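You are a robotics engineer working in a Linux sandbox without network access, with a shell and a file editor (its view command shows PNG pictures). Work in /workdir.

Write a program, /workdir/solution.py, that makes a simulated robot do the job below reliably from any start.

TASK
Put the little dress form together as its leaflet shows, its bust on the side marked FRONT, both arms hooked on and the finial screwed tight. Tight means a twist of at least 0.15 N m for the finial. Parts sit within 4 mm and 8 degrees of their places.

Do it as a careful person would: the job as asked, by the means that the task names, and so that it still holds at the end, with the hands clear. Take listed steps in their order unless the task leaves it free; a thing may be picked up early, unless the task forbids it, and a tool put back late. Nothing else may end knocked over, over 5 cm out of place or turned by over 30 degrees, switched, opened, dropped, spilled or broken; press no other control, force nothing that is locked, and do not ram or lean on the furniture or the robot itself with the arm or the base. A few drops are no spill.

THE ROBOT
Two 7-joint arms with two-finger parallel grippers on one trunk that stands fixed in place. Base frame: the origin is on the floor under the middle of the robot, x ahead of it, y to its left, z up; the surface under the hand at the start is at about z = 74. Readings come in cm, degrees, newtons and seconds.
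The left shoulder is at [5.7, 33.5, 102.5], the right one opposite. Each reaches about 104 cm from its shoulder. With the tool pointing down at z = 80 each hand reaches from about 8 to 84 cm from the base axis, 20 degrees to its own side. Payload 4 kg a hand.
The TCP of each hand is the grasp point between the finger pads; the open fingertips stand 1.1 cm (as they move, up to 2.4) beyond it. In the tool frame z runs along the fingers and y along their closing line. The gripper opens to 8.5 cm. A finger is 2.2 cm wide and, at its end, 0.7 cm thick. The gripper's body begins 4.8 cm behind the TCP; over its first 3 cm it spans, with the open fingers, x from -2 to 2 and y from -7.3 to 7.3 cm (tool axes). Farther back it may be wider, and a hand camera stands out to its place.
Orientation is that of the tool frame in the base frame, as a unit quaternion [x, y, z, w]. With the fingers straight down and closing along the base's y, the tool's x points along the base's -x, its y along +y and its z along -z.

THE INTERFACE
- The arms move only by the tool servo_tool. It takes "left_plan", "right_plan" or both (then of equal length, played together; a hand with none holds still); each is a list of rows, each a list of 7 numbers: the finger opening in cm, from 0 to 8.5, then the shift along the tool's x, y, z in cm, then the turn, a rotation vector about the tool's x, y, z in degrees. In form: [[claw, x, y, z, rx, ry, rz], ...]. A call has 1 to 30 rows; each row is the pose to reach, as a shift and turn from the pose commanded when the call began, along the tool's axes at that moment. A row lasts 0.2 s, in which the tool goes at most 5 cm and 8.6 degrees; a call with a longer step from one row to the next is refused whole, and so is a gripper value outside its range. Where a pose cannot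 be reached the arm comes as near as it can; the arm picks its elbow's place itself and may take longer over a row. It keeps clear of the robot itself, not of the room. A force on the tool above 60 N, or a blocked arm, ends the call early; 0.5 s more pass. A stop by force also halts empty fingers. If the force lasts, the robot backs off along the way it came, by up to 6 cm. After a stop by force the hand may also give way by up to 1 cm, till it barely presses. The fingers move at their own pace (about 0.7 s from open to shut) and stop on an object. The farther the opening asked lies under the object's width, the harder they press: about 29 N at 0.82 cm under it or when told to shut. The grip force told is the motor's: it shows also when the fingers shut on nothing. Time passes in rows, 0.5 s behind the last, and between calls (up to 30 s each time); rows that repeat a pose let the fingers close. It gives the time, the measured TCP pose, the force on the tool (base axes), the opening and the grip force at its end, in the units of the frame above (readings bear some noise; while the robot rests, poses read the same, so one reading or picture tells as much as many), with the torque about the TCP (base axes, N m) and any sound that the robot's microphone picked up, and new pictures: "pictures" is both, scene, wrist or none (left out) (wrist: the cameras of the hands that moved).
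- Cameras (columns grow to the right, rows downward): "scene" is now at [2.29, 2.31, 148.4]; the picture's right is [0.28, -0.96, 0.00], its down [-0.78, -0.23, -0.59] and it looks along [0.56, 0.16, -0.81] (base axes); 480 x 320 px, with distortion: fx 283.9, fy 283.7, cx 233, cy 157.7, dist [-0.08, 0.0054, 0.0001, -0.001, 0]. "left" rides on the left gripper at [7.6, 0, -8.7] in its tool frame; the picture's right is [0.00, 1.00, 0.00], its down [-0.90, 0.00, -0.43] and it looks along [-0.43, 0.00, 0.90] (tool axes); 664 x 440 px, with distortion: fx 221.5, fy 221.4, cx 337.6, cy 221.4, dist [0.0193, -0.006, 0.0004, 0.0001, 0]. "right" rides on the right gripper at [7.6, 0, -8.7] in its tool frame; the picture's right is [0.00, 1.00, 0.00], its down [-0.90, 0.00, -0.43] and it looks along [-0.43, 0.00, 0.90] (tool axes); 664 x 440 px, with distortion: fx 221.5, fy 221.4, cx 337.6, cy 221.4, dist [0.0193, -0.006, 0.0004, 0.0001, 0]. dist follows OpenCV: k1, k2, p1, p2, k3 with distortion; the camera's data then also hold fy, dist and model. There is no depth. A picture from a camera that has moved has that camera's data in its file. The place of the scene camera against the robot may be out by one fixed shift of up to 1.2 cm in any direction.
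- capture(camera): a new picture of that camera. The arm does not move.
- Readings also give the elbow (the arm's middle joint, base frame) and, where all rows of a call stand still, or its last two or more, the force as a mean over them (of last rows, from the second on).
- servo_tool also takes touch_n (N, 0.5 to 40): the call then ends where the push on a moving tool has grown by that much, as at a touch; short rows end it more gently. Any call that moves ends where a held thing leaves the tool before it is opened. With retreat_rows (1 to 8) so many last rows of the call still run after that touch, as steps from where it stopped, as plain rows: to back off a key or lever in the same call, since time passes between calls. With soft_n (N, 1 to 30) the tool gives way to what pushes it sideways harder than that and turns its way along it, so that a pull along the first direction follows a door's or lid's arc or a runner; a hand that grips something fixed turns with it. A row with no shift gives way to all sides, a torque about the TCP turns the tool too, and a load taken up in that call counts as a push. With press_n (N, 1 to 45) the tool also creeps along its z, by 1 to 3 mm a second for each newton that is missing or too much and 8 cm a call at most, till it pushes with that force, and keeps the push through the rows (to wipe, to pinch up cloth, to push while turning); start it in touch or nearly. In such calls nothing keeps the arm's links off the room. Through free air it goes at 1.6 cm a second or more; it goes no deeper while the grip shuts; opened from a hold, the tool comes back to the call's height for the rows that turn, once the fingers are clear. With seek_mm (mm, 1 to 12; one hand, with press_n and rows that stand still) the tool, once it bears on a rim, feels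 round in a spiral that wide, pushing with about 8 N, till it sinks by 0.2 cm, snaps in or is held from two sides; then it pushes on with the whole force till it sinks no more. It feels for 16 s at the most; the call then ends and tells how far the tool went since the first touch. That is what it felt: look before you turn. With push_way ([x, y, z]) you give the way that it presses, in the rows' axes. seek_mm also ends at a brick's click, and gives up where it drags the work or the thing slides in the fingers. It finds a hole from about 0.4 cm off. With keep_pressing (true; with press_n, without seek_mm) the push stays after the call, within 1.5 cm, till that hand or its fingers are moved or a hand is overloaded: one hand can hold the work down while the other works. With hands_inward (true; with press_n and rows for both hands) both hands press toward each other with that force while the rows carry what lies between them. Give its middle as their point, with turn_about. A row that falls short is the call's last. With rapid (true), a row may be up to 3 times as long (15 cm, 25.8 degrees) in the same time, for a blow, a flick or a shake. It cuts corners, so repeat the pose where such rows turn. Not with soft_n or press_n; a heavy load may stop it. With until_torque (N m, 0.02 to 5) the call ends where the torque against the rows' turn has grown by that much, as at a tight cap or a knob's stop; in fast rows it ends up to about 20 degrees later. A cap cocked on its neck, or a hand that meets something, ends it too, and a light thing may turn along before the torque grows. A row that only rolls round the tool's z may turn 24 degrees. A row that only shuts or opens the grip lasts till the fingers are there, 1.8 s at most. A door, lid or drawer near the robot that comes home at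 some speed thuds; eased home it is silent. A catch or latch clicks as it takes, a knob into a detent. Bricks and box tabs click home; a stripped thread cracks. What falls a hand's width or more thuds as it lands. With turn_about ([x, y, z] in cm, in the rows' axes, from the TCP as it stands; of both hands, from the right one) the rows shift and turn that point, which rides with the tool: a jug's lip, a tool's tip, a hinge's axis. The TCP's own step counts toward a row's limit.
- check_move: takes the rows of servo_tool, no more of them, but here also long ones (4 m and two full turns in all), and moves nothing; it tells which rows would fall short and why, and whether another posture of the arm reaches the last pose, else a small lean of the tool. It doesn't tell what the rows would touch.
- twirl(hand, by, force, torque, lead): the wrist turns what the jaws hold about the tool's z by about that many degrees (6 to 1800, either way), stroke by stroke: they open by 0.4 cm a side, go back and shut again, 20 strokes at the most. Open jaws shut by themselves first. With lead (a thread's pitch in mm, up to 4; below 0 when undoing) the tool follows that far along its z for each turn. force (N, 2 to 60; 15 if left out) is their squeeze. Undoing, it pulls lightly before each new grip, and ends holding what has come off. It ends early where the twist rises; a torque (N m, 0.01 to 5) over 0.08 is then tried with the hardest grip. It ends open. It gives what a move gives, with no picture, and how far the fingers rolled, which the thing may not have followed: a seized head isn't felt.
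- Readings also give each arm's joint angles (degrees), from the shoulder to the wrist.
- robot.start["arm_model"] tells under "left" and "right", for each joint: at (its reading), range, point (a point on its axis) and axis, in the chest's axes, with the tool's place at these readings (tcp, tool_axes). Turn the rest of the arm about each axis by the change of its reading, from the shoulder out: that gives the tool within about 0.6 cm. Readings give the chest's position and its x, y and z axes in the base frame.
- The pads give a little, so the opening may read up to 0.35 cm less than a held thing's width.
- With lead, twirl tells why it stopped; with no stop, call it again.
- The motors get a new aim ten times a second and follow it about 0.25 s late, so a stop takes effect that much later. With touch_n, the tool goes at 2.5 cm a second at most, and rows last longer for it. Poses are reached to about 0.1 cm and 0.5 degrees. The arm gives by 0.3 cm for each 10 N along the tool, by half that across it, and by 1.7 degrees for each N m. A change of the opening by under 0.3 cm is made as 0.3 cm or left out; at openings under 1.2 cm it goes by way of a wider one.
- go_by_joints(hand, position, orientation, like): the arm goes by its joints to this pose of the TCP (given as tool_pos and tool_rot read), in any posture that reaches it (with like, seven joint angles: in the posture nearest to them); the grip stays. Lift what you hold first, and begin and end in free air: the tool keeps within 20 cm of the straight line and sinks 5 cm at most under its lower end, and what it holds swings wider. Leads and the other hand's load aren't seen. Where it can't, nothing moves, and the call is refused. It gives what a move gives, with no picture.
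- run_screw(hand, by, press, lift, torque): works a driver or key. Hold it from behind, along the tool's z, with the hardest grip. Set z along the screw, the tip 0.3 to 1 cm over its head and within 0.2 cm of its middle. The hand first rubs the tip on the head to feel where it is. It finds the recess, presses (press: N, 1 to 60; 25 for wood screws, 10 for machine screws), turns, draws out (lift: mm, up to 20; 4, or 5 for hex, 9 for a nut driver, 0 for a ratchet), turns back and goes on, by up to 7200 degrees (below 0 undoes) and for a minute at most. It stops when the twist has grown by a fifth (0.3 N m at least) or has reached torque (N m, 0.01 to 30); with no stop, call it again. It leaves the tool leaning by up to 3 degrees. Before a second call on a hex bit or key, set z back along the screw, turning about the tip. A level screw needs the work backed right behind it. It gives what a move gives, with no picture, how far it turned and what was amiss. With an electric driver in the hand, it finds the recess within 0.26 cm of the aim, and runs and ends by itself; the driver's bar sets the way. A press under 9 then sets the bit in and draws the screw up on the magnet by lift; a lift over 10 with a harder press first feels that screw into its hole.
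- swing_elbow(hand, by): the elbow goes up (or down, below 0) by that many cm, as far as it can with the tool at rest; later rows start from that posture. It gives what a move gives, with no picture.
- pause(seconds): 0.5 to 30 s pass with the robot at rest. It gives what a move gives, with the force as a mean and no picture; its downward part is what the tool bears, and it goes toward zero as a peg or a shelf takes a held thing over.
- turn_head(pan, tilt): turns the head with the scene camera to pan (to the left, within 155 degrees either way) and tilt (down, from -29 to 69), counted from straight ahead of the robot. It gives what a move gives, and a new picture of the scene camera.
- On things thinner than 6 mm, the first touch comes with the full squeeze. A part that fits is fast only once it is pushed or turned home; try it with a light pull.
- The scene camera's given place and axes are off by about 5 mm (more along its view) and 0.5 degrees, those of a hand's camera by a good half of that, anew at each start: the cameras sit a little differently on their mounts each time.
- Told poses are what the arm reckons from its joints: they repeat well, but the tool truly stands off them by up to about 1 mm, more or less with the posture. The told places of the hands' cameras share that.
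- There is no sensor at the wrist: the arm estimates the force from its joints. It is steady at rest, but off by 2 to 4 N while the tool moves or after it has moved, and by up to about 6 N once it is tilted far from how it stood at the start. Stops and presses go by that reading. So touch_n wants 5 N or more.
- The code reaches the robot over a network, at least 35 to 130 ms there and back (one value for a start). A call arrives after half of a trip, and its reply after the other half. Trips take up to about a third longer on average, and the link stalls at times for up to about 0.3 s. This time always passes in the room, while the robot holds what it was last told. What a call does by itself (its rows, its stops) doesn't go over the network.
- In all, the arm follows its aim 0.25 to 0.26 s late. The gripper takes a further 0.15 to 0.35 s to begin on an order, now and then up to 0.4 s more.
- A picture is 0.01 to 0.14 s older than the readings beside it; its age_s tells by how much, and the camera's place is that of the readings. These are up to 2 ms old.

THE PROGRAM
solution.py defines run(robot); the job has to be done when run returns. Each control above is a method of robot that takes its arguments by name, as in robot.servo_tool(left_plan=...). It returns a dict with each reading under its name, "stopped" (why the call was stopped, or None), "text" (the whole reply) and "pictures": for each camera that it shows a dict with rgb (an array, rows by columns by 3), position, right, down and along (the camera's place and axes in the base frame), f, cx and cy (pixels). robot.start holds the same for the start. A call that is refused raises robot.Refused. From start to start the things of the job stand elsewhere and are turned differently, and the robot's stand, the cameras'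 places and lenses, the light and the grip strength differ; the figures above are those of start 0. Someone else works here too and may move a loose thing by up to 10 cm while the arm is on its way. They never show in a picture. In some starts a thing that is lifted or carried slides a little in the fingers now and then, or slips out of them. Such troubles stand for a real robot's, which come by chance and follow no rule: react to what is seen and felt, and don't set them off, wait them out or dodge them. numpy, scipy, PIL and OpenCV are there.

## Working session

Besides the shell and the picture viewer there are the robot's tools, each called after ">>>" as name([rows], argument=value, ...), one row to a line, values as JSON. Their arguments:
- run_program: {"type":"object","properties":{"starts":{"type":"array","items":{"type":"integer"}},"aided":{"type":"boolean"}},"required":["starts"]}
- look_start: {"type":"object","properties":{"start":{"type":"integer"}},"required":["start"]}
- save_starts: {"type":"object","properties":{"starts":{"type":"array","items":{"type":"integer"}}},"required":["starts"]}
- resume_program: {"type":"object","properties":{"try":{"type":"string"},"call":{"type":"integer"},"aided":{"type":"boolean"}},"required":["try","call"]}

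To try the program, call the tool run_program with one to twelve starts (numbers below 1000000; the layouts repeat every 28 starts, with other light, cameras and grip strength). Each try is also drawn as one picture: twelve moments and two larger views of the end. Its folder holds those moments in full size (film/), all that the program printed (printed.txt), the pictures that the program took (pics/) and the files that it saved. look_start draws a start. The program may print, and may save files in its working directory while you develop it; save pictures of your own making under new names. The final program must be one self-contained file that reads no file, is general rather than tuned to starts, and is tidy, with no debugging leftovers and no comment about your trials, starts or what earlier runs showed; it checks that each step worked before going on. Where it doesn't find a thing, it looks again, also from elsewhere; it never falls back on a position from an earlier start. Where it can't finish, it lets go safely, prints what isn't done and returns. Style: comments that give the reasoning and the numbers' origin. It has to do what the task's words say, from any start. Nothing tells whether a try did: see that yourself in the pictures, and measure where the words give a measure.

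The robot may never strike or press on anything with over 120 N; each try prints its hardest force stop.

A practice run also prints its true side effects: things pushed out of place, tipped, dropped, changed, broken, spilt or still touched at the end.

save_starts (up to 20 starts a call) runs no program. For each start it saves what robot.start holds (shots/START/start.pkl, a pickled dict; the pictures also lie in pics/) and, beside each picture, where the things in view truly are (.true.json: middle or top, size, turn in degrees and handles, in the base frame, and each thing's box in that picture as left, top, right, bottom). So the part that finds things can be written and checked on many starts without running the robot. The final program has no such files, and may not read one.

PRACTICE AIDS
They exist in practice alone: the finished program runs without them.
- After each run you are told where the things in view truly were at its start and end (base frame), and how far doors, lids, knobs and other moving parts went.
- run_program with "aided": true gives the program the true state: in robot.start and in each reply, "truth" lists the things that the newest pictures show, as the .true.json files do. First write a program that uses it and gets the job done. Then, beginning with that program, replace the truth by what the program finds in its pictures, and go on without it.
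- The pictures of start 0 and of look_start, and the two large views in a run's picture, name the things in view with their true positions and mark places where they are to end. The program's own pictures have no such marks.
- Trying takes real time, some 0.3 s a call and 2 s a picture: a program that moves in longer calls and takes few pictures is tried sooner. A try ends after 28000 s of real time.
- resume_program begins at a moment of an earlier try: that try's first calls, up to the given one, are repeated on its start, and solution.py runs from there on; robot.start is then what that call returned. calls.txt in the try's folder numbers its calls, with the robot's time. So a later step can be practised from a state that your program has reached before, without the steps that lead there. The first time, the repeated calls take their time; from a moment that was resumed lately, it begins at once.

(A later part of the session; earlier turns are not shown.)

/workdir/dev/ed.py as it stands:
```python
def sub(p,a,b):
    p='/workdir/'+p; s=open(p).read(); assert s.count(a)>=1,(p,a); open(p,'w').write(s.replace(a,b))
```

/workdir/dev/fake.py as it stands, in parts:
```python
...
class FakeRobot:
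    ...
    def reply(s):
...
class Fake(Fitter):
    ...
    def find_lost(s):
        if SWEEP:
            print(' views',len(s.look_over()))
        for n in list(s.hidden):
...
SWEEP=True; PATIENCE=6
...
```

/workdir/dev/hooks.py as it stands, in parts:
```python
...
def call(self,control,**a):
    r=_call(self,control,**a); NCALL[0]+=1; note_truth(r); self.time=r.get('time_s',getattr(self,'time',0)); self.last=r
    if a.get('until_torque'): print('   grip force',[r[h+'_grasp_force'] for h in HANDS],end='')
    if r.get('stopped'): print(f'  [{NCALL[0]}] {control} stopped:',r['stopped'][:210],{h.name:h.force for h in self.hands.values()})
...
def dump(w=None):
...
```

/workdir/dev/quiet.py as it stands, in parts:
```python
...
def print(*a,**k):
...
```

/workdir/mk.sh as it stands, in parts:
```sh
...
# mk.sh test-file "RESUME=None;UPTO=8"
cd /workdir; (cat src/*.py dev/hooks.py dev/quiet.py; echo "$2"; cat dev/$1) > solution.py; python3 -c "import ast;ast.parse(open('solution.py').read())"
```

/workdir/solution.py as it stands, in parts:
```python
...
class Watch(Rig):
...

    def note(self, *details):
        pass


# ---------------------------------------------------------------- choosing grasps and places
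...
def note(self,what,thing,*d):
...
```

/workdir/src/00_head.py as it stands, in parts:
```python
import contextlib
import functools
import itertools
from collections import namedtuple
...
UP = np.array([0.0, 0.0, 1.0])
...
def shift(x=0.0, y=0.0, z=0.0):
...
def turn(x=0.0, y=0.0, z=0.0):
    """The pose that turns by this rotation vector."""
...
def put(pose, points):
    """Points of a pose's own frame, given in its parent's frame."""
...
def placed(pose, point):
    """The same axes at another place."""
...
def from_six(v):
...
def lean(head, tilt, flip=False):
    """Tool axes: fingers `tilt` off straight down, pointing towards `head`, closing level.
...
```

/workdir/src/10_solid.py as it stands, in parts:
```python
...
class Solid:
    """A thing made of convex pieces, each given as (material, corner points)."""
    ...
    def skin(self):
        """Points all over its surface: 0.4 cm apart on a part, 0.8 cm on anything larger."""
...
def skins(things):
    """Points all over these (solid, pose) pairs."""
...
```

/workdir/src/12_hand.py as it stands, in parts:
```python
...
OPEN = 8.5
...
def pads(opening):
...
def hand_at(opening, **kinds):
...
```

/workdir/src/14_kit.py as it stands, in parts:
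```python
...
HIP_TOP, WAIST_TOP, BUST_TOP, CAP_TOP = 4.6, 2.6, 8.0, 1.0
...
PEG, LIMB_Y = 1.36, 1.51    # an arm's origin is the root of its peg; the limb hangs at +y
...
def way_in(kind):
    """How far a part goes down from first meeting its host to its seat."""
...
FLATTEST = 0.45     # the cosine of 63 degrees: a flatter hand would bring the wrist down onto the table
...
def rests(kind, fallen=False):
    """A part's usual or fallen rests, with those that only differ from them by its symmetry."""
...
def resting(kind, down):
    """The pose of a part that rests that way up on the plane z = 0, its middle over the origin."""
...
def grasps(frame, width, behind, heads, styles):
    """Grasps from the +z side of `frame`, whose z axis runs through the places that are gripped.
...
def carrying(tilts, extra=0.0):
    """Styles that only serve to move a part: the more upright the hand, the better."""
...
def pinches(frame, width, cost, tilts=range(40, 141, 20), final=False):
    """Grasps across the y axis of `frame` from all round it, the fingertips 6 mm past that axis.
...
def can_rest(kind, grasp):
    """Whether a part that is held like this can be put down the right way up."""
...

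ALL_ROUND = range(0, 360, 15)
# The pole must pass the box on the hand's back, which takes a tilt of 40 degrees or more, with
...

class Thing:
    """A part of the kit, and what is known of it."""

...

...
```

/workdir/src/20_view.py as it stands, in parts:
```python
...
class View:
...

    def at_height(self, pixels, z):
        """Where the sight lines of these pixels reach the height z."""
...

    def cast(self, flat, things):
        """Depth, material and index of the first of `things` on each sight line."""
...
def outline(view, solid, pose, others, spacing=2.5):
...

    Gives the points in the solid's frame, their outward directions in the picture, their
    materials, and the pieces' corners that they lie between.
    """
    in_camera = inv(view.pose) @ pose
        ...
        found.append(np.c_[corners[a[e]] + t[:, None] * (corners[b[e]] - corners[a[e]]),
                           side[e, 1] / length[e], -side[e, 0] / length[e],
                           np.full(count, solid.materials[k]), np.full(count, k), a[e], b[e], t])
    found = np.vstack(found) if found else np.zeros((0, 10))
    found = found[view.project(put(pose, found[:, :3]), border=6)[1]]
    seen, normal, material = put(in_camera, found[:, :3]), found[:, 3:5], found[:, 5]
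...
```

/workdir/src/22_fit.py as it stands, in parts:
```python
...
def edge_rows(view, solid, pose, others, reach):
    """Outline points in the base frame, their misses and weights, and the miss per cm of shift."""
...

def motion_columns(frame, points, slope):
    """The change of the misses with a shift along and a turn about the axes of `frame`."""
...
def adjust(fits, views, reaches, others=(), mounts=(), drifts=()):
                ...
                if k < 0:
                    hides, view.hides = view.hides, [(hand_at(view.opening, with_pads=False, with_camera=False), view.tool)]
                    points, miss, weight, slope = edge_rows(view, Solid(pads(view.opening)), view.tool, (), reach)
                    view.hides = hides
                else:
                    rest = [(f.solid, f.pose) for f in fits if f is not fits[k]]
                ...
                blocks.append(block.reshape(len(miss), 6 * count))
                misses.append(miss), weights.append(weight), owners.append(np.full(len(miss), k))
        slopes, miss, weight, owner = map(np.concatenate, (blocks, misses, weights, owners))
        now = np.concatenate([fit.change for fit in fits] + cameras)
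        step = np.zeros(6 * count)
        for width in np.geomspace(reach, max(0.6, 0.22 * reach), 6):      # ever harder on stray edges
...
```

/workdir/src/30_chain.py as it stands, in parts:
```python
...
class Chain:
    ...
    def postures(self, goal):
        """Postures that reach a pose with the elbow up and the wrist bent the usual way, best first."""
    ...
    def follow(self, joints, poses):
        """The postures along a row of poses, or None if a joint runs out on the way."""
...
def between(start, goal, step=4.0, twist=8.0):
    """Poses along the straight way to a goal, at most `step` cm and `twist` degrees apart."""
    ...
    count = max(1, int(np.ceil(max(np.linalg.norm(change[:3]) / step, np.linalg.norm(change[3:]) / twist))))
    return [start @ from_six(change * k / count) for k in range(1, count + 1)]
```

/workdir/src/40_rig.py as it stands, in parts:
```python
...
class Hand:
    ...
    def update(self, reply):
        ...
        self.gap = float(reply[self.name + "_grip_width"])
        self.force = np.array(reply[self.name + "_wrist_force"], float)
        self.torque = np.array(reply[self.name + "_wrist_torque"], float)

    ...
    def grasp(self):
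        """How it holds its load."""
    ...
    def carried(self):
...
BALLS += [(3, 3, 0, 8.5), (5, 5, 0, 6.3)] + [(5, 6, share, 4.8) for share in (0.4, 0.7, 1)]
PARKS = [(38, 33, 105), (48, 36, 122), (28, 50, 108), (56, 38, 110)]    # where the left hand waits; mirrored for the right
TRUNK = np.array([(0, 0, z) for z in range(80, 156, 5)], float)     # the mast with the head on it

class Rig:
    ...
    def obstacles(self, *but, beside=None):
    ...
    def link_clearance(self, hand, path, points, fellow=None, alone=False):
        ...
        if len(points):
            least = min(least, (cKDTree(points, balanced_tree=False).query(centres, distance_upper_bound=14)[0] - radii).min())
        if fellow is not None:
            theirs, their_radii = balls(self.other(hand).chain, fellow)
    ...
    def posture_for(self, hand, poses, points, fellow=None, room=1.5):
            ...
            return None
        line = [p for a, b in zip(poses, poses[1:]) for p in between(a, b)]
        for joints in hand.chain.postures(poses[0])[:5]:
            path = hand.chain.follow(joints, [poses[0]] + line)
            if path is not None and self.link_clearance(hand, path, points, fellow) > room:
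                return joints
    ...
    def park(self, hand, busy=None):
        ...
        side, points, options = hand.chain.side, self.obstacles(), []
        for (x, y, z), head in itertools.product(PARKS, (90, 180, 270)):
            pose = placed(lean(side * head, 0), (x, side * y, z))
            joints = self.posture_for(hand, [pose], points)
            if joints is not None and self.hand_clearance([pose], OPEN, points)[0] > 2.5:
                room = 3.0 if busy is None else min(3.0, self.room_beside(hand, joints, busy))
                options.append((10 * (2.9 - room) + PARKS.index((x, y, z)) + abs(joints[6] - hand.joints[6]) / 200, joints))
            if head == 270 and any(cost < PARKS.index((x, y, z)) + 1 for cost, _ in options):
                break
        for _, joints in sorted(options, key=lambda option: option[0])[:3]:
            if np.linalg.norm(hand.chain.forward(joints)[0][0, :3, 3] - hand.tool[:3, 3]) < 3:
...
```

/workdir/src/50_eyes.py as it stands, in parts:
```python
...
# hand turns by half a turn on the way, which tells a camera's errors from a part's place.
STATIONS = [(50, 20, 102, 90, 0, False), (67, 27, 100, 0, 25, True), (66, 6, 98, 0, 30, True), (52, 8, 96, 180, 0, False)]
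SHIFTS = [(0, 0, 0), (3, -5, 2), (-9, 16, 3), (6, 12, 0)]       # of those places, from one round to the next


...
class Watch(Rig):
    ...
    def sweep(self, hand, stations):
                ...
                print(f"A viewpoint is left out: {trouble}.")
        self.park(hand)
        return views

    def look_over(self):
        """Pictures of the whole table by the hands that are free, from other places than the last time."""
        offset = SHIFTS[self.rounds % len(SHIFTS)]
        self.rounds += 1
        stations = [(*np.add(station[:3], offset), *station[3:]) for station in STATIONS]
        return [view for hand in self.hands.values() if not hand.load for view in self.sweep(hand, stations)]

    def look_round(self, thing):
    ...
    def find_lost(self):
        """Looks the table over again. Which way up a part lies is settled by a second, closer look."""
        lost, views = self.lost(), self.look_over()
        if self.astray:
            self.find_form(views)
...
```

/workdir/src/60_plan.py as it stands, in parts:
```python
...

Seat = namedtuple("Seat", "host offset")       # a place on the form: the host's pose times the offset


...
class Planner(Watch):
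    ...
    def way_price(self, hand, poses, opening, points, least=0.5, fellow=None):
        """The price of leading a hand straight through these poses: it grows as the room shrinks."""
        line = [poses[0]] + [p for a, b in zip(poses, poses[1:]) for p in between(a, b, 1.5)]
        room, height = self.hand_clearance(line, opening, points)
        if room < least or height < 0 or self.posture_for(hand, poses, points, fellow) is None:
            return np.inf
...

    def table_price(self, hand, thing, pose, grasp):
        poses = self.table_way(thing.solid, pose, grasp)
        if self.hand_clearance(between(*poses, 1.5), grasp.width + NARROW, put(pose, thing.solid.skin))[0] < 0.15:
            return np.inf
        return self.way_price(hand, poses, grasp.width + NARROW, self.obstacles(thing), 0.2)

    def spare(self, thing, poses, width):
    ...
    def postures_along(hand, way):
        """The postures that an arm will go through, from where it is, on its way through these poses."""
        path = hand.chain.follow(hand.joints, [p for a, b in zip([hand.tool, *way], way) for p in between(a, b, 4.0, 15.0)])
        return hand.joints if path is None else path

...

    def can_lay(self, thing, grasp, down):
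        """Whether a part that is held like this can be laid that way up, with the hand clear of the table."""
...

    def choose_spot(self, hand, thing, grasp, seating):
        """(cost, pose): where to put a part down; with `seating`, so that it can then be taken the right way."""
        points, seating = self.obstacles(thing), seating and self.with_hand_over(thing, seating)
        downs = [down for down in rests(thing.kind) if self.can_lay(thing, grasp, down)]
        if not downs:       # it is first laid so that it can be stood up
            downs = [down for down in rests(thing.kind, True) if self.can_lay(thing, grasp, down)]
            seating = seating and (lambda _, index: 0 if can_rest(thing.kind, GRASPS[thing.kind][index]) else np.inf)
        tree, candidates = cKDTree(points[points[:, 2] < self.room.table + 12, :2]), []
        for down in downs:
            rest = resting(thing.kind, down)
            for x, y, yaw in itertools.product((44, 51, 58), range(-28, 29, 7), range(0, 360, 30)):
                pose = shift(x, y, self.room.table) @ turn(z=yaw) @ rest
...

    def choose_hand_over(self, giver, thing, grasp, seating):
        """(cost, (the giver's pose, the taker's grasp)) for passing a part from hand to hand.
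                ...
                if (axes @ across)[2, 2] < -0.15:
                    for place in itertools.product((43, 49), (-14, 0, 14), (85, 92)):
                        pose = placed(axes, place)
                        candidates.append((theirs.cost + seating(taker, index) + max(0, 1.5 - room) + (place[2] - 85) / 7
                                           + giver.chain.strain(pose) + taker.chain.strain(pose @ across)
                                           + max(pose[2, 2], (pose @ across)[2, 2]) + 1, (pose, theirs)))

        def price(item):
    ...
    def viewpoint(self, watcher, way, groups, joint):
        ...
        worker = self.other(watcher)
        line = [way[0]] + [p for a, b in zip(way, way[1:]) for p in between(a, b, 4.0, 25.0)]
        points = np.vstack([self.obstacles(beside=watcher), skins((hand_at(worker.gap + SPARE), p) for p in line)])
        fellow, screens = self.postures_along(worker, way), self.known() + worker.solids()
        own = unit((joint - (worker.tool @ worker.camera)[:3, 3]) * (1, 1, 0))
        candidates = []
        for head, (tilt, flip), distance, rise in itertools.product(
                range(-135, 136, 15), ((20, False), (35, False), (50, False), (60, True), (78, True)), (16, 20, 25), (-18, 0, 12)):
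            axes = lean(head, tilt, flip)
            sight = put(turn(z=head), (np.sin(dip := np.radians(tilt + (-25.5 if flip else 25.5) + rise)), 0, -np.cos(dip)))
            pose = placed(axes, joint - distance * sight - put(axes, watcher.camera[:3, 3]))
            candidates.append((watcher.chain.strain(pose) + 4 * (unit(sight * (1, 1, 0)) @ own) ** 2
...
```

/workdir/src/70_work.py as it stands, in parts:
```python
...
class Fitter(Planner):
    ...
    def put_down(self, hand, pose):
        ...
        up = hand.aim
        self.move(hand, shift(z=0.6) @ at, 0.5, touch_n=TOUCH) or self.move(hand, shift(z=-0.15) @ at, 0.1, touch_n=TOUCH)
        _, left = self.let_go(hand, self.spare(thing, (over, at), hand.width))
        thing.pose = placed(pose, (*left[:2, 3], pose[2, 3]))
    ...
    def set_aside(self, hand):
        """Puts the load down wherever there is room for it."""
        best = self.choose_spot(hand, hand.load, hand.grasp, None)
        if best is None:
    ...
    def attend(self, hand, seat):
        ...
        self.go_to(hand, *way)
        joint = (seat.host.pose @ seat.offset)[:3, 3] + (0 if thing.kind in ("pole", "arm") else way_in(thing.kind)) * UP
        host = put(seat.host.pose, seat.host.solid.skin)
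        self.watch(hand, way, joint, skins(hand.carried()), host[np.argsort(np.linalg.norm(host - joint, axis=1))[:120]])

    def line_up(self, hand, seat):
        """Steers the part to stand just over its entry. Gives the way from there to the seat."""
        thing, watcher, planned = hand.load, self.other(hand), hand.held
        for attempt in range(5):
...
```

```bash
cd /workdir && cat > /tmp/e4.py <<'E'
exec(open('dev/ed.py').read())
s=open('src/60_plan.py').read()
a=s.index('    def can_lay('); b=s.index('    def choose_spot(')
open('src/60_plan.py','w').write(s[:a]+s[b:])
sub('src/60_plan.py','''    def table_price(self, hand, thing, pose, grasp):
        poses = self.table_way(thing.solid, pose, grasp)
        if self.hand_clearance(between(*poses, 1.5), grasp.width + NARROW, put(pose, thing.solid.skin))[0] < 0.15:
            return np.inf
        return self.way_price(hand, poses, grasp.width + NARROW, self.obstacles(thing), 0.2)
''','''    def suits(self, thing, pose, grasp):
        """Whether the hand can come down round a part that lies like this, clear of it and of the table."""
        over, at = self.table_way(thing.solid, pose, grasp)
        room, height = self.hand_clearance(between(over, at, 1.5), grasp.width + NARROW, put(pose, thing.solid.skin))
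        return at[2, 2] < -FLATTEST and room >= 0.15 and height >= 0

    def table_price(self, hand, thing, pose, grasp):
        if not self.suits(thing, pose, grasp):
            return np.inf
        return self.way_price(hand, self.table_way(thing.solid, pose, grasp), grasp.width + NARROW, self.obstacles(thing), 0.2)
''')
sub('src/60_plan.py','''        downs = [down for down in rests(thing.kind) if self.can_lay(thing, grasp, down)]
        if not downs:       # it is first laid so that it can be stood up
            downs = [down for down in rests(thing.kind, True) if self.can_lay(thing, grasp, down)]
''','''        usual, fallen = ([rest for down in rests(thing.kind, unusual) for rest in [resting(thing.kind, down)]
                          if self.suits(thing, shift(50, 0, self.room.table) @ rest, grasp)] for unusual in (False, True))
        if not usual:       # it is first laid so that it can be stood up
''')
sub('src/60_plan.py','''        for down in downs:
            rest = resting(thing.kind, down)
''','''        for rest in usual or fallen:
''')
E
python3 /tmp/e4.py; sed -n '/def choose_spot/,/patience=60/p' src/60_plan.py; (timeout 570 python3 dev/mc3.py "[4,24,25,26,27,0,1,2]" "[('finial',(1,0,1.07)),('bust',(-1,0,0.17)),('waist',(1,0,0)),('arm 2',(1,-0.115,-0.034))]" 7 18 > /tmp/a.txt 2>&1 &  timeout 570 python3 dev/fake.py "range(0,12)" 0.15 > /tmp/b.txt 2>&1; wait); cat /tmp/a.txt /tmp/b.txt
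```

```text
    def choose_spot(self, hand, thing, grasp, seating):
        """(cost, pose): where to put a part down; with `seating`, so that it can then be taken the right way."""
        points, seating = self.obstacles(thing), seating and self.with_hand_over(thing, seating)
        usual, fallen = ([rest for down in rests(thing.kind, unusual) for rest in [resting(thing.kind, down)]
                          if self.suits(thing, shift(50, 0, self.room.table) @ rest, grasp)] for unusual in (False, True))
        if not usual:       # it is first laid so that it can be stood up
            seating = seating and (lambda _, index: 0 if can_rest(thing.kind, GRASPS[thing.kind][index]) else np.inf)
        tree, candidates = cKDTree(points[points[:, 2] < self.room.table + 12, :2]), []
        for rest in usual or fallen:
            for x, y, yaw in itertools.product((44, 51, 58), range(-28, 29, 7), range(0, 360, 30)):
                pose = shift(x, y, self.room.table) @ turn(z=yaw) @ rest
                tool = pose @ grasp.tool
                if hand.chain.strain(tool) < 3:
                    room = tree.query(put(pose, thing.solid.skin[::6])[:, :2])[0].min()
                    if room > 3:
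                        after = min((guess for guess, _ in self.picks(thing, pose, seating)), default=np.inf) if seating else 0
                        candidates.append((hand.chain.strain(tool) + after + 0.3 * max(0, 8 - room), pose))

        def price(pose):
            cost = self.table_price(hand, thing, pose, grasp)
            if not seating:
                return cost
            options = list(self.picks(thing, pose, seating))
            best = cost < np.inf and cheapest(options, lambda o: self.table_price(o[0], thing, pose, o[1]), 1, 6)
            return cost + best[0] - min(guess for guess, _ in options) if best else np.inf
        return cheapest(candidates, price, enough=3, patience=60)
finial (1, 0, 1.07) 0 of 8 puts [3, 2, 2, 2, 2, 2, 2, 2] 171s
bust (-1, 0, 0.17) 0 of 8 puts [1, 0, 0, 1, 0, 1, 0, 1] 67s
waist (1, 0, 0) 0 of 8 puts [2, 1, 2, 2, 3, 2, 1, 2] 68s
   arm 2 4 [80.3 -9.4 74.8] z head -15 foot [68.5 -5. ] Trouble: no way is found to take the arm 2.
arm 2 (1, -0.115, -0.034) 1 of 8 puts [0, 0, 1, 0, 0, 0, 0, 0] 91s
0 ok  cpu 46 t 1200 put 1 ho 2 Trouble: (moved hip to [52.63 31.52 76.3 ]). Trouble: (moved finial to [ 77.72 -28.98  75.45]).
1 ok  cpu 49 t 1155 put 1 ho 2 Trouble: (moved hip to [43.73  7.7  76.3 ]). Trouble: (moved waist to [56.37 20.69 75.3 ]).
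2 ok  cpu 68 t 1193 put 2 ho 2 Trouble: (moved waist to [61.23 21.28 75.3 ]). Trouble: (moved bust to [ 76.26 -20.15  78.  ]).
3 ok  cpu 34 t 1003 put 0 ho 2 Trouble: (moved bust to [ 69.62 -25.3   78.  ]). Trouble: (moved arm 2 to [ 50.09 -13.92  74.76]).
4 ok  cpu 44 t 1043 put 2 ho 2 Trouble: (moved waist to [52.91  0.09 75.3 ]).
5 ok  cpu 41 t 1064 put 0 ho 2 Trouble: (moved bust to [ 70.01 -15.58  78.  ]). Trouble: (moved arm 1 to [38.87  3.91 74.76]).
6 ok  cpu 39 t 827 put 0 ho 2
7 ok  cpu 50 t 994 put 0 ho 2 Trouble: (moved arm 2 to [ 55.9  -39.42  74.76]). Trouble: the right arm finds no clear way.
8 ok  cpu 64 t 1103 put 2 ho 2 Trouble: (moved finial to [ 60.4  -18.98  75.45]).
9 ok  cpu 49 t 1126 put 2 ho 2 Trouble: (moved finial to [ 57.12 -33.75  75.45]).
```

```bash
cd /workdir && (timeout 1500 python3 dev/fake.py "range(10,28)" 0.15 > /tmp/b2.txt 2>&1 &) ; cat /tmp/b.txt | tail -2; awk 'length>120 {print FILENAME":"FNR": "length}' src/*.py; python3 -m pyflakes --version; python3 -m pycodestyle --version; python3 -m flake8 --version; grep -n "self.note" src/*.py
```

```text
8 ok  cpu 64 t 1103 put 2 ho 2 Trouble: (moved finial to [ 60.4  -18.98  75.45]).
9 ok  cpu 49 t 1126 put 2 ho 2 Trouble: (moved finial to [ 57.12 -33.75  75.45]).
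src/14_kit.py:145: 127
src/14_kit.py:148: 129
src/14_kit.py:152: 131
src/14_kit.py:161: 131
src/14_kit.py:162: 130
src/14_kit.py:168: 127
src/22_fit.py:60: 124
src/40_rig.py:55: 123
src/40_rig.py:134: 127
src/40_rig.py:327: 124
src/50_eyes.py:6: 122
src/60_plan.py:59: 127
src/60_plan.py:140: 124
src/60_plan.py:184: 122
src/60_plan.py:195: 127
src/60_plan.py:225: 121
src/60_plan.py:261: 131
src/60_plan.py:263: 124
src/70_work.py:59: 122
src/70_work.py:108: 121
src/70_work.py:110: 121
src/50_eyes.py:121:            self.note("recheck", thing, fit)
src/50_eyes.py:163:        self.note("in hand", hand.load, best)
src/50_eyes.py:183:        self.note("form", foot, whole)
src/50_eyes.py:192:        self.note("host", host, fits[0])
src/50_eyes.py:195:            self.note("load", hand.load, fits[1])
src/70_work.py:128:            self.note("miss", thing, miss, gap(part, goal))
src/70_work.py:171:            self.note("lowered", thing, left, hand.force)
src/70_work.py:229:            self.note("twist", self.things["finial"], twists[-1], height)
python3.13: No module named pyflakes
python3.13: No module named pycodestyle
python3.13: No module named flake8
```

```bash
cd /workdir && python3 - <<'E'
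exec(open('dev/lib.py').read())
pickle.dump({k:[tuple(g) for g in v] for k,v in GRASPS.items()},open('/tmp/grasps.pkl','wb'))
E
cat > /tmp/e5.py <<'E'
exec(open('dev/ed.py').read())
s=open('src/14_kit.py').read()
a=s.index('ALL_ROUND = range'); b=s.index('class Thing:')
s=s[:a]+'''def pole_grasps():
    """The pole is taken by its shaft. To be fitted, it must be taken with the hand leaning towards its tenon."""
    found, rolls = [], (0, 90, 180, 270)
    for roll, (z, extra) in itertools.product(rolls, ((11.5, 0), (13.5, 0.6), (9.5, 0.6), (15.5, 2))):
        frame = turn(z=roll) @ shift(0.95, 0, z) @ turn(y=-90)
        fitting = [(tilt, True, cost + extra, True) for tilt, cost in ((45, 0), (35, 0.4), (22, 1.2))]
        found += grasps(frame, 1.0, 0.6, [0, 180], carrying((0, 20, 40), extra))
        found += grasps(frame, 1.0, 0.3, [180], fitting)
    # A hand that leans sideways by 22 degrees reaches farther, and takes the shaft however it is rolled.
    for roll, bank, z in itertools.product(rolls, (-22, 22), (8.5, 11.5)):
        found += pinches(turn(z=roll + bank) @ shift(z=z), 1.2, 5, [90])
    return found


def arm_grasps():
    """An arm is lifted by its limb, and hooked on by its shoulder."""
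    found = []
    for s, (z, width, extra) in itertools.product((1, -1), ((-5, 1.55, 0), (-3, 1.65, 3), (-7, 1.35, 3))):
        frame = turn(y=-90 * s) @ shift(s * z, LIMB_Y, -0.55)
        found += grasps(frame, width, 0.5, [0, 180], carrying((0, 20, 40), extra))
    fitting = [(50, True, 0, True), (35, True, 0.2, True), (50, False, 0.5, True)]
    return (found + grasps(shift(0, LIMB_Y, -1.9), 1.8, 0.4, [-90], fitting)
            + pinches(shift(0, LIMB_Y, -5) @ turn(z=90), 1.55, 3, (60, 80, 100, 120)))


ALL_ROUND = range(0, 360, 15)
# As a section slides down, the pole must pass the box on the hand's back. That takes a tilt of
# 40 degrees or more, with the camera on the other side.
SLIDING = [(44, False, 0, True), (52, False, 1, True)]
GRASPS = {
    "pole": pole_grasps(),
    "hip": (grasps(shift(z=0.35), 5.3, 0.2, [90, -90], SLIDING)
            + grasps(shift(z=0.7), 5.3, 0.5, [90, -90], carrying((0, 20, 35)))
            + pinches(shift(z=3.6), 7.9, 4, range(0, 121, 20))      # lengthwise, only its narrower top fits the jaws
            + pinches(shift(z=HIP_TOP / 2) @ turn(x=90), HIP_TOP, 2, range(50, 131, 20))
            + pinches(shift(0, -1.2, 1.8) @ turn(z=90), 5.3, 4, (50, 130, 145))
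            + pinches(shift(0, 1.2, 1.8) @ turn(z=90), 5.3, 4, (50, 130, 145))),
    "waist": (grasps(shift(z=0.3), 4.4, -0.2, [90, -90], SLIDING)
              + grasps(shift(z=0.3), 4.4, 0.2, [90, -90], carrying((0, 20, 35)))
              + grasps(shift(z=0.3), 6.25, 0.2, [0, 180], carrying((0, 20, 35), 1.5))
              + pinches(shift(z=1.4), 6.25, 3)),
    "bust": (grasps(shift(z=7.15), 2.65, 0.5, ALL_ROUND,
                    [(0, False, 0.3, True), (15, False, 0, True), (15, True, 0.3, True), (28, False, 0.3, True),
                     (28, True, 0.6, True), (40, False, 1.2, True)])
             + pinches(shift(z=8.35), 2.65, 3, (60, 80), final=True)
             + pinches(shift(z=8.35), 2.65, 4, (100,))
             + pinches(shift(z=1.7), 6.85, 2, range(80, 141, 20))),
    "arm": arm_grasps(),
    "cap": grasps(shift(z=0.15), 2.8, 0.5, ALL_ROUND,
                  [(0, False, 0.2, True), (15, False, 0, True), (15, True, 0.2, True), (28, False, 0.5, True),
                   (28, True, 0.7, True)]),
    # With the camera on top the last joint is in mid-range, which leaves it room for the strokes.
    "finial": (grasps(shift(z=0.75), 2.45, 0.9, ALL_ROUND,
                      [(15, True, 0, True), (24, True, 0.6, True)] + carrying((0, 20, 40)))
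               + pinches(shift(z=1.6), 2.45, 1.5, range(35, 116, 20))),
}


'''+s[b:]
open('src/14_kit.py','w').write(s)

sub('src/22_fit.py','''                    hides, view.hides = view.hides, [(hand_at(view.opening, with_pads=False, with_camera=False), view.tool)]
                    points, miss, weight, slope = edge_rows(view, Solid(pads(view.opening)), view.tool, (), reach)
                    view.hides = hides
''','''                    points, miss, weight, slope = pad_rows(view, reach)
''')
sub('src/22_fit.py','''def motion_columns(''','''def pad_rows(view, reach):
    """The same for the finger pads of the hand that took the picture. Only the rest of that hand can hide them."""
    own = copy.copy(view)
    own.hides = [(hand_at(view.opening, with_pads=False, with_camera=False), view.tool)]
    return edge_rows(own, Solid(pads(view.opening)), view.tool, (), reach)


def motion_columns(''')
sub('src/22_fit.py','''                misses.append(miss), weights.append(weight), owners.append(np.full(len(miss), k))
''','''                misses.append(miss)
                weights.append(weight)
                owners.append(np.full(len(miss), k))
''')
sub('src/00_head.py','import contextlib\n','import contextlib\nimport copy\n')
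sub('src/20_view.py','''    Gives the points in the solid's frame, their outward directions in the picture, their
    materials, and the pieces' corners that they lie between.
''','''    A row holds a point in the solid's frame, its outward direction in the picture, and its material.
''')
sub('src/20_view.py','''                           side[e, 1] / length[e], -side[e, 0] / length[e],
                           np.full(count, solid.materials[k]), np.full(count, k), a[e], b[e], t])
    found = np.vstack(found) if found else np.zeros((0, 10))
''','''                           side[e, 1] / length[e], -side[e, 0] / length[e], np.full(count, solid.materials[k])])
    found = np.vstack(found) if found else np.zeros((0, 6))
''')
s=open('src/20_view.py').read()
a=s.index('    def at_height('); b=s.index('    def cast(')
open('src/20_view.py','w').write(s[:a]+s[b:])

sub('src/40_rig.py','''PARKS = [(38, 33, 105), (48, 36, 122), (28, 50, 108), (56, 38, 110)]    # where the left hand waits; mirrored for the right
''','''# Where the left hand may wait, best first; the right hand mirrors them.
PARKS = [(38, 33, 105), (48, 36, 122), (28, 50, 108), (56, 38, 110)]
''')
sub('src/40_rig.py','''            least = min(least, (cKDTree(points, balanced_tree=False).query(centres, distance_upper_bound=14)[0] - radii).min())
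''','''            distances = cKDTree(points, balanced_tree=False).query(centres, distance_upper_bound=14)[0]
            least = min(least, (distances - radii).min())
''')
sub('src/40_rig.py','''        for (x, y, z), head in itertools.product(PARKS, (90, 180, 270)):
            pose = placed(lean(side * head, 0), (x, side * y, z))
            joints = self.posture_for(hand, [pose], points)
            if joints is not None and self.hand_clearance([pose], OPEN, points)[0] > 2.5:
                room = 3.0 if busy is None else min(3.0, self.room_beside(hand, joints, busy))
                options.append((10 * (2.9 - room) + PARKS.index((x, y, z)) + abs(joints[6] - hand.joints[6]) / 200, joints))
            if head == 270 and any(cost < PARKS.index((x, y, z)) + 1 for cost, _ in options):
                break
''','''        for rank, (x, y, z) in enumerate(PARKS):
            for head in (90, 180, 270):
                pose = placed(lean(side * head, 0), (x, side * y, z))
                joints = self.posture_for(hand, [pose], points)
                if joints is not None and self.hand_clearance([pose], OPEN, points)[0] > 2.5:
                    room = 3.0 if busy is None else min(3.0, self.room_beside(hand, joints, busy))
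                    options.append((10 * (2.9 - room) + rank + abs(joints[6] - hand.joints[6]) / 200, joints))
            if any(cost < rank + 1 for cost, _ in options):
                break
''')
sub('src/50_eyes.py','''STATIONS = [(50, 20, 102, 90, 0, False), (67, 27, 100, 0, 25, True), (66, 6, 98, 0, 30, True), (52, 8, 96, 180, 0, False)]
''','''STATIONS = [(50, 20, 102, 90, 0, False), (67, 27, 100, 0, 25, True), (66, 6, 98, 0, 30, True),
            (52, 8, 96, 180, 0, False)]
''')
sub('src/50_eyes.py','''        self.park(hand)
        return views
''','''        try:
            self.park(hand)
        except Trouble as trouble:      # the pictures are good all the same
            print(f"A hand is not drawn back: {trouble}.")
        return views
''')
sub('src/60_plan.py','''        return self.way_price(hand, self.table_way(thing.solid, pose, grasp), grasp.width + NARROW, self.obstacles(thing), 0.2)
''','''        way = self.table_way(thing.solid, pose, grasp)
        return self.way_price(hand, way, grasp.width + NARROW, self.obstacles(thing), 0.2)
''')
sub('src/60_plan.py','''        path = hand.chain.follow(hand.joints, [p for a, b in zip([hand.tool, *way], way) for p in between(a, b, 4.0, 15.0)])
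''','''        path = hand.chain.follow(hand.joints, through([hand.tool, *way], 4.0, 15.0))
''')
sub('src/60_plan.py','''        line = [poses[0]] + [p for a, b in zip(poses, poses[1:]) for p in between(a, b, 1.5)]
        room, height = self.hand_clearance(line, opening, points)
''','''        room, height = self.hand_clearance(through(poses, 1.5), opening, points)
''')
sub('src/60_plan.py','''        line = [way[0]] + [p for a, b in zip(way, way[1:]) for p in between(a, b, 4.0, 25.0)]
        points = np.vstack([self.obstacles(beside=watcher), skins((hand_at(worker.gap + SPARE), p) for p in line)])
''','''        swept = skins((hand_at(worker.gap + SPARE), pose) for pose in through(way, 4.0, 25.0))
        points = np.vstack([self.obstacles(beside=watcher), swept])
''')
sub('src/40_rig.py','''        line = [p for a, b in zip(poses, poses[1:]) for p in between(a, b)]
        for joints in hand.chain.postures(poses[0])[:5]:
            path = hand.chain.follow(joints, [poses[0]] + line)
''','''        line = through(poses)
        for joints in hand.chain.postures(poses[0])[:5]:
            path = hand.chain.follow(joints, line)
''')
sub('src/30_chain.py','''    return [start @ from_six(change * k / count) for k in range(1, count + 1)]
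''','''    return [start @ from_six(change * k / count) for k in range(1, count + 1)]


def through(poses, step=4.0, twist=8.0):
    """The first pose, and those along the straight ways on through all the others."""
    return [poses[0]] + [pose for a, b in zip(poses, poses[1:]) for pose in between(a, b, step, twist)]
''')
s=open('src/60_plan.py').read()
a=s.index('    def choose_spot('); b=s.index('    def choose_hand_over(')
s=s[:a]+'''    def choose_spot(self, hand, thing, grasp, seating=None):
        """(cost, pose): where to put a part down; with `seating`, so that it can then be taken the right way."""
        def ways_up(fallen):
            poses = [shift(z=self.room.table) @ resting(thing.kind, down) for down in rests(thing.kind, fallen)]
            return [pose for pose in poses if self.suits(thing, shift(x=SPOTS_X[1]) @ pose, grasp)]

        def standing_up(_, index):
            return 0 if can_rest(thing.kind, GRASPS[thing.kind][index]) else np.inf

        # A part that cannot be set the right way up from this grasp is first laid so that it can be stood up.
        usual, points = ways_up(False), self.obstacles(thing)
        onward = seating and (self.with_hand_over(thing, seating) if usual else standing_up)

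        def next_guess(pose):
            return min((guess for guess, _ in self.picks(thing, pose, onward)), default=np.inf) if onward else 0

        tree, candidates = cKDTree(points[points[:, 2] < self.room.table + 12, :2]), []
        for rest, x, y, yaw in itertools.product(usual or ways_up(True), SPOTS_X, SPOTS_Y, range(0, 360, 30)):
            pose = shift(x, y) @ turn(z=yaw) @ rest
            strain = hand.chain.strain(pose @ grasp.tool)
            if strain < 3 and (room := tree.query(put(pose, thing.solid.skin[::6])[:, :2])[0].min()) > 3:
                candidates.append((strain + next_guess(pose) + 0.3 * max(0, 8 - room), pose))

        def price(pose):
            cost = self.table_price(hand, thing, pose, grasp)
            if not onward or cost == np.inf:
                return cost
            best = cheapest(self.picks(thing, pose, onward), lambda o: self.table_price(o[0], thing, pose, o[1]), 1, 6)
            return cost + best[0] - next_guess(pose) if best else np.inf
        return cheapest(candidates, price, enough=3, patience=60)

'''+s[b:]
open('src/60_plan.py','w').write(s)
sub('src/70_work.py','self.choose_spot(hand, hand.load, hand.grasp, None)','self.choose_spot(hand, hand.load, hand.grasp)')
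sub('src/60_plan.py','''
Seat = namedtuple(''','''SPOTS_X, SPOTS_Y = (44, 51, 58), range(-28, 29, 7)      # where parts may be put down: both hands reach well there

Seat = namedtuple(''')
sub('src/60_plan.py','''                    for place in itertools.product((43, 49), (-14, 0, 14), (85, 92)):
                        pose = placed(axes, place)
                        candidates.append((theirs.cost + seating(taker, index) + max(0, 1.5 - room) + (place[2] - 85) / 7
                                           + giver.chain.strain(pose) + taker.chain.strain(pose @ across)
                                           + max(pose[2, 2], (pose @ across)[2, 2]) + 1, (pose, theirs)))
''','''                    flatness = max(axes[2, 2], (axes @ across)[2, 2]) + 1
                    guess = theirs.cost + seating(taker, index) + max(0, 1.5 - room) + flatness
                    for place in itertools.product((43, 49), (-14, 0, 14), (85, 92)):
                        pose = placed(axes, place)
                        strain = giver.chain.strain(pose) + taker.chain.strain(pose @ across)
                        candidates.append((guess + strain + (place[2] - 85) / 7, (pose, theirs)))
''')
sub('src/60_plan.py','''        for head, (tilt, flip), distance, rise in itertools.product(
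                range(-135, 136, 15), ((20, False), (35, False), (50, False), (60, True), (78, True)), (16, 20, 25), (-18, 0, 12)):
            axes = lean(head, tilt, flip)
            sight = put(turn(z=head), (np.sin(dip := np.radians(tilt + (-25.5 if flip else 25.5) + rise)), 0, -np.cos(dip)))
''','''        leans = ((20, False), (35, False), (50, False), (60, True), (78, True))
        for head, (tilt, flip), distance, rise in itertools.product(range(-135, 136, 15), leans, (16, 20, 25),
                                                                    (-18, 0, 12)):
            axes = lean(head, tilt, flip)
            dip = np.radians(tilt + (-25.5 if flip else 25.5) + rise)   # the camera is 25.5 degrees off the fingers
            sight = put(turn(z=head), (np.sin(dip), 0, -np.cos(dip)))
''')
sub('src/70_work.py','''        self.move(hand, shift(z=0.6) @ at, 0.5, touch_n=TOUCH) or self.move(hand, shift(z=-0.15) @ at, 0.1, touch_n=TOUCH)
''','''        if not self.move(hand, shift(z=0.6) @ at, 0.5, touch_n=TOUCH):
            self.move(hand, shift(z=-0.15) @ at, 0.1, touch_n=TOUCH)
''')
sub('src/70_work.py','''        joint = (seat.host.pose @ seat.offset)[:3, 3] + (0 if thing.kind in ("pole", "arm") else way_in(thing.kind)) * UP
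        host = put(seat.host.pose, seat.host.solid.skin)
        self.watch(hand, way, joint, skins(hand.carried()), host[np.argsort(np.linalg.norm(host - joint, axis=1))[:120]])
''','''        joint = (seat.host.pose @ seat.offset)[:3, 3]
        if thing.kind not in ("pole", "arm"):       # all others first meet the pole's top
            joint = joint + way_in(thing.kind) * UP
        host = put(seat.host.pose, seat.host.solid.skin)
        entry = host[np.argsort(np.linalg.norm(host - joint, axis=1))[:120]]
        self.watch(hand, way, joint, skins(hand.carried()), entry)
''')
E
python3 /tmp/e5.py && python3 - <<'E'
exec(open('dev/lib.py').read())
G=pickle.load(open('/tmp/grasps.pkl','rb'))
print({k:len(G[k])==len(v) and all(np.allclose(a[0],b[0]) and a[1:]==tuple(b)[1:] for a,b in zip(G[k],v)) for k,v in GRASPS.items()})
E
awk 'length>120 {print FILENAME":"FNR": "length}' src/*.py; grep -n "at_height" src/*.py dev/*.py | head; cat /tmp/b2.txt
```

```text
{'pole': True, 'hip': True, 'waist': True, 'bust': True, 'arm': True, 'cap': True, 'finial': True}
```

```bash
cd /workdir && cat > /tmp/e6.py <<'E'
s=open('src/00_head.py').read()
doc='''"""Puts the little dress form together: pole, hip, waist, bust, two arms, neck cap and finial, in the leaflet's order.

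Seeing. Each part is modelled as a few convex pieces. The hands' cameras look the table over; the
parts are found where no view sees the table's colour, and their outlines are then fitted to the
pictures' edges. The same fit tells how a part sits in the fingers and where the form stands.

Planning. The sections are pushed over a 23 cm pole at the edge of the arms' reach, so the grasp, the
hand and the posture are chosen together, against a model of both arms and of all that is on the
table. A part that cannot be taken as it must be held is put down anew, or changes hands.

Fitting. One hand holds the part over the form, the other watches from the side, and the part is
steered into line before it is lowered by touch. Each step is checked by sight or by feel. After any
trouble the next step is planned afresh from what is then seen.
"""

'''
open('src/00_head.py','w').write(doc+s)
E
python3 /tmp/e6.py; cat > mkfinal.sh <<'E'
#!/bin/bash
# the final program: the sources without the logging calls
cd /workdir; python3 - <<'P'
import glob,re,ast
s=''.join(open(f).read() for f in sorted(glob.glob('src/*.py')))
s=re.sub(r'^ *self\.note\(.*\n','',s,flags=re.M)
s=s.replace('\n    def note(self, *details):\n        pass\n','')
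s=s.rstrip('\n')+'\n'
ast.parse(s); assert 'note(' not in s
open('solution.py','w').write(s)
P
E
chmod +x mkfinal.sh; ./mkfinal.sh; python3 - <<'E'
import ast,re,collections
s=open('/workdir/solution.py').read(); t=ast.parse(s)
loads=collections.Counter(); stores=collections.Counter()
for n in ast.walk(t):
    if isinstance(n,ast.Name): (loads if isinstance(n.ctx,ast.Load) else stores)[n.id]+=1
    elif isinstance(n,ast.Attribute): (loads if isinstance(n.ctx,ast.Load) else stores)[n.attr]+=1
    elif isinstance(n,(ast.FunctionDef,ast.ClassDef)): stores[n.name]+=1
    elif isinstance(n,ast.alias): stores[(n.asname or n.name)]+=1
print([k for k in stores if not loads[k]])
for f in ast.walk(t):
    if isinstance(f,ast.FunctionDef):
        L={n.id for n in ast.walk(f) if isinstance(n,ast.Name) and isinstance(n.ctx,ast.Load)}
        S={n.id for n in ast.walk(f) if isinstance(n,ast.Name) and isinstance(n.ctx,ast.Store)}|{a.arg for a in f.args.args}
        u=S-L-{'_','self'}
        if u: print(f.name,u)
print(len(s.splitlines()), max(map(len,s.splitlines())))
for m in re.finditer(r'\n\n\n\n',s): print('4 newlines at',s[:m.start()].count('\n'))
E
cat /tmp/b2.txt
```

```text
['__init__', '_', 'force']
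2220 120
10 ok  cpu 88 t 1021 put 1 ho 2 Trouble: (moved waist to [48.5  17.41 75.3 ]). Trouble: the left arm finds no way to a place to wait.
```

```bash
cd /workdir && python3 - <<'E'
exec(open('dev/ed.py').read())
sub('src/40_rig.py','''        self.force = np.array(reply[self.name + "_wrist_force"], float)
''','')
sub('dev/hooks.py','''    if a.get('until_torque')''','''    for h in self.hands.values():
        if h.name+'_wrist_force' in r: h.force=np.array(r[h.name+'_wrist_force'])
    if 'left_elbow' in r and self.room and self.room.left-r['left_elbow'][1]<9.4: print(f'  [{NCALL[0]}] TEXT elbow near wall',control,round(self.room.left-r['left_elbow'][1],1))
    if a.get('until_torque')''')
E
grep -n -B12 -A12 "no way to a place" /tmp/fake_10.txt | cut -c1-200; cat /tmp/b2.txt
```

```text
26-[69 t=187 cpu=9] pick waist right G(w4.4 c0.0 True)
27-[70 t=188 cpu=9] go_to right <[52.8 18.  81.6] head -18 tilt 44 cam down>
28-Trouble: (moved waist to [48.5  17.41 75.3 ]).
29-== state 75: waist
30-[76 t=202 cpu=9] go_to left <[ 50.  20. 102.] head 90 tilt 0 cam down>
31-[79 t=216 cpu=9] go_to left <[ 67.  27. 100.] head 0 tilt 25 cam up>
32-[81 t=224 cpu=9] go_to left <[66.  6. 98.] head 0 tilt 30 cam up>
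33-[83 t=229 cpu=9] go_to left <[52.  8. 96.] head 180 tilt 0 cam down>
34-[85 t=233 cpu=10] park left
35-[85 t=233 cpu=10] park right [[ 18.28  34.27 -17.52  76.85 
36-[85 t=233 cpu=25] park right [[ 18.28  34.27 -17.52  76.85 
37-[85 t=233 cpu=47] park right [[ 18.28  34.27 -17.52  76.85 
38:Trouble: the left arm finds no way to a place to wait.
39-[85 t=233 cpu=66] park left [[ 57.62  64.49 -18.11  61.06 
40-[86 t=237 cpu=66] park left
41-[86 t=237 cpu=66] park right [[-15.52  18.25 -19.13  53.31 
42-[92 t=253 cpu=67] park right
43-== state 92: waist
44-[93 t=254 cpu=67] go_to left <[ 53.  15. 104.] head 90 tilt 0 cam down>
45-[95 t=261 cpu=67] go_to left <[ 70.  22. 102.] head 0 tilt 25 cam up>
46-[97 t=269 cpu=67] go_to left <[ 69.   1. 100.] head 0 tilt 30 cam up>
47-[99 t=273 cpu=67] go_to left <[55.  3. 98.] head 180 tilt 0 cam down>
48-[101 t=278 cpu=67] park left
49-[104 t=284 cpu=67] go_to right <[ 53. -15. 104.] head -90 tilt 0 cam down>
50-[106 t=289 cpu=68] go_to right <[ 70. -22. 102.] head 0 tilt 25 cam up>
10 ok  cpu 88 t 1021 put 1 ho 2 Trouble: (moved waist to [48.5  17.41 75.3 ]). Trouble: the left arm finds no way to a place to wait.
```

```bash
cd /workdir && pkill -f dev/fake.py; python3 - <<'E'
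exec(open('dev/ed.py').read())
sub('src/50_eyes.py','''        self.rounds += 1
        stations =''','''        self.rounds += 1
        if self.rounds > 1:     # an arm that was at work would be in the way, and in the pictures
            self.untangle()
        stations =''')
E
(timeout 575 python3 dev/fake.py "range(10,19)" 0.15 > /tmp/a.txt 2>&1 &  timeout 575 python3 dev/fake.py "range(19,28)" 0.15 > /tmp/b.txt 2>&1; wait); cat /tmp/a.txt /tmp/b.txt
```

```text
10 ok  cpu 80 t 979 put 1 ho 2 Trouble: (moved waist to [48.5  17.41 75.3 ]). A hand is not drawn back: the left arm finds no way to a place to wait.
11 ok  cpu 35 t 1237 put 2 ho 2 Trouble: (moved waist to [62.43 13.77 75.3 ]). Trouble: (moved bust to [48.54 -7.57 78.  ]). Trouble: (moved arm 1 to [ 56.4  -25.89  74.76]).
12 ok  cpu 30 t 924 put 1 ho 2 Trouble: (moved cap to [68.17  8.25 74.5 ]).
13 ok  cpu 42 t 1241 put 2 ho 2 Trouble: (moved bust to [ 78.35 -28.14  78.  ]). Trouble: (moved finial to [ 74.53 -40.03  75.45]).
14 ok  cpu 25 t 926 put 1 ho 2
15 ok  cpu 28 t 994 put 1 ho 2 Trouble: (moved waist to [ 43.91 -15.12  75.3 ]).
16 ok  cpu 39 t 1194 put 2 ho 2 Trouble: (moved hip to [47.73 10.01 76.3 ]). Trouble: (moved arm 1 to [53.85 -9.63 74.76]).
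17 ok  cpu 23 t 920 put 1 ho 2
18 ok  cpu 21 t 969 put 0 ho 2 Trouble: (moved waist to [56.95  9.81 75.3 ]). Trouble: (moved arm 2 to [ 55.43 -14.85  74.76]).
19 ok  cpu 26 t 985 put 1 ho 2 Trouble: (moved waist to [70.   11.19 75.3 ]).
20 LEFT ['waist'] cpu 18 t 443 put 2 ho 0 Trouble: (moved hip to [ 44.11 -12.51  76.3 ]). Trouble: the left arm finds no clear way. Trouble: the right arm finds no clear way. Trouble: (moved waist to [71.73 -0.7  75.3 ]).
21 ok  cpu 29 t 1107 put 0 ho 2 Trouble: (moved waist to [46.07 -8.64 75.3 ]). Trouble: (moved bust to [ 74.22 -46.59  78.  ]).
22 ok  cpu 33 t 1190 put 1 ho 2 Trouble: (moved hip to [64.21  0.99 76.3 ]). Trouble: (moved finial to [ 47.14 -30.64  75.45]).
23 ok  cpu 169 t 1007 put 1 ho 2 Trouble: (moved hip to [60.38 37.39 76.3 ]). A hand is not drawn back: the left arm finds no way to a place to wait. A viewpoint is left out: the left arm finds no way to a place to wait. A hand is not drawn back: the right arm finds no way to a place to wait.
24 ok  cpu 24 t 913 put 0 ho 2 Trouble: (moved cap to [56.35 12.18 74.5 ]).
25 ok  cpu 22 t 960 put 0 ho 2 Trouble: (moved pole to [61.99 18.67 75.3 ]). Trouble: (moved arm 1 to [ 53.31 -11.18  74.76]).
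26 ok  cpu 22 t 998 put 1 ho 2 Trouble: (moved hip to [45.75 -7.04 76.3 ]).
27 ok  cpu 34 t 1189 put 2 ho 2 Trouble: (moved hip to [50.52 -4.32 76.3 ]). Trouble: (moved waist to [63.22 12.26 75.3 ]).
```

```bash
cd /workdir && python3 - <<'E'
exec(open('dev/ed.py').read())
sub('src/50_eyes.py','''        if self.rounds > 1:     # an arm that was at work would be in the way, and in the pictures
            self.untangle()
''','')
sub('src/50_eyes.py','''        lost, views = self.lost(), self.look_over()
''','''        with contextlib.suppress(Blocked):      # an arm that was at work would be in the way, and in the pictures
            self.untangle()
        lost, views = self.lost(), self.look_over()
''')
sub('dev/fake.py','''        if SWEEP:
            print(' views\'''','''        if SWEEP:
            with contextlib.suppress(Blocked): s.untangle()
            print(' views\'''')
E
grep -v "^  " /tmp/fake_20.txt | cut -c1-150 | tail -52; grep -B8 -A6 "not drawn back: the right" /tmp/fake_23.txt | cut -c1-150
```

```text
[90 t=248 cpu=34] park right
== state 92: waist
[92 t=255 cpu=34] pick waist left G(w4.4 c0.0 True)
[93 t=256 cpu=34] go_to left <[63.1 -0.  81.6] head 1 tilt 44 cam down>
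[93 t=256 cpu=34] park right [[  3.79  56.26 -25.38  69.99 
Trouble: the left arm finds no clear way.
[93 t=256 cpu=35] park left [[-19.25   3.16 -20.08 102.84 
[95 t=262 cpu=35] park left
[95 t=262 cpu=35] park right
== state 95: waist
[95 t=262 cpu=35] pick waist right G(w4.4 c0.0 True)
[96 t=263 cpu=35] go_to right <[63.1 -0.  81.6] head 1 tilt 44 cam down>
[96 t=263 cpu=35] park left [[-19.25   3.16 -20.08 102.84 
Trouble: the right arm finds no clear way.
[96 t=263 cpu=35] park left [[-19.25   3.16 -20.08 102.84 
[96 t=263 cpu=35] park left
[96 t=263 cpu=35] park right
== state 96: waist
[96 t=263 cpu=37] pick waist left G(w6.25 c1.5 False)
[97 t=264 cpu=37] go_to left <[63.6  0.  81.1] head -89 tilt 0 cam down>
Trouble: (moved waist to [71.73 -0.7  75.3 ]).
== state 100: waist
[100 t=272 cpu=37] park left [[-19.25   3.16 -20.08 102.84 
[102 t=278 cpu=38] park left
[102 t=278 cpu=38] park right
[103 t=279 cpu=38] go_to left <[ 53.  15. 104.] head 90 tilt 0 cam down>
[106 t=293 cpu=38] go_to left <[ 70.  22. 102.] head 0 tilt 25 cam up>
[108 t=301 cpu=38] go_to left <[ 69.   1. 100.] head 0 tilt 30 cam up>
[110 t=305 cpu=38] go_to left <[55.  3. 98.] head 180 tilt 0 cam down>
[112 t=310 cpu=38] park left
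[115 t=316 cpu=39] go_to right <[ 53. -15. 104.] head -90 tilt 0 cam down>
[117 t=321 cpu=39] go_to right <[ 70. -22. 102.] head 0 tilt 25 cam up>
[119 t=329 cpu=39] go_to right <[ 69.  -1. 100.] head 0 tilt 30 cam up>
[121 t=333 cpu=39] go_to right <[55. -3. 98.] head -180 tilt 0 cam down>
[124 t=339 cpu=39] park right
 views 8
[126 t=344 cpu=41] pick waist left G(w4.4 c0.7 False)
[127 t=346 cpu=41] go_to left <[71.8 -0.7 81.7] head -1 tilt 20 cam down>
== state 135: waist
[135 t=368 cpu=42] put_down left <[44. -7. 74.] head 0 tilt 180 cam down>
[135 t=368 cpu=42] go_to left <[44.  -7.1 81.7] head -120 tilt 20 cam down>
== state 144: waist
[144 t=399 cpu=42] pick waist left G(w4.4 c0.0 True)
[145 t=401 cpu=42] go_to left <[44.3 -6.6 81.6] head -120 tilt 44 cam down>
[152 t=415 cpu=43] park left [[-19.26   3.17 -20.07 102.84 
[154 t=421 cpu=43] park left
[154 t=421 cpu=43] park right
[154 t=421 cpu=43] put_down left <[44. -7. 74.] head 0 tilt 180 cam down>
[154 t=421 cpu=43] go_to left <[44.3 -6.6 81.6] head -120 tilt 44 cam down>
[161 t=437 cpu=44] park left [[-19.26   3.17 -20.07 102.84 
[163 t=443 cpu=44] park left
[163 t=443 cpu=44] park right
A viewpoint is left out: the left arm finds no way to a place to wait.
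[43 t=127 cpu=239] go_to right <[ 52. -16. 100.] head -180 tilt 0 cam down>
[43 t=127 cpu=241] park left [[ 52.33  61.87 -21.98  65.46 
A viewpoint is left out: the left arm finds no way to a place to wait.
[43 t=127 cpu=242] park right
[43 t=127 cpu=244] park left [[ 52.33  61.87 -21.98  65.46 
[43 t=127 cpu=247] park left [[ 52.33  61.87 -21.98  65.46 
[43 t=127 cpu=250] park left [[ 52.33  61.87 -21.98  65.46 
A hand is not drawn back: the right arm finds no way to a place to wait.
 views 4
[44 t=128 cpu=252] go_to left <[60.4 37.4 90.6] head -75 tilt 25 cam down>
[47 t=137 cpu=252] go_to left <[60.4 37.4 90.6] head 0 tilt 25 cam down>
[52 t=159 cpu=252] go_to left <[60.4 37.4 90.6] head 75 tilt 15 cam down>
[55 t=167 cpu=252] go_to left <[60.4 37.4 84.6] head 180 tilt 0 cam down>
[58 t=176 cpu=252] park left
```

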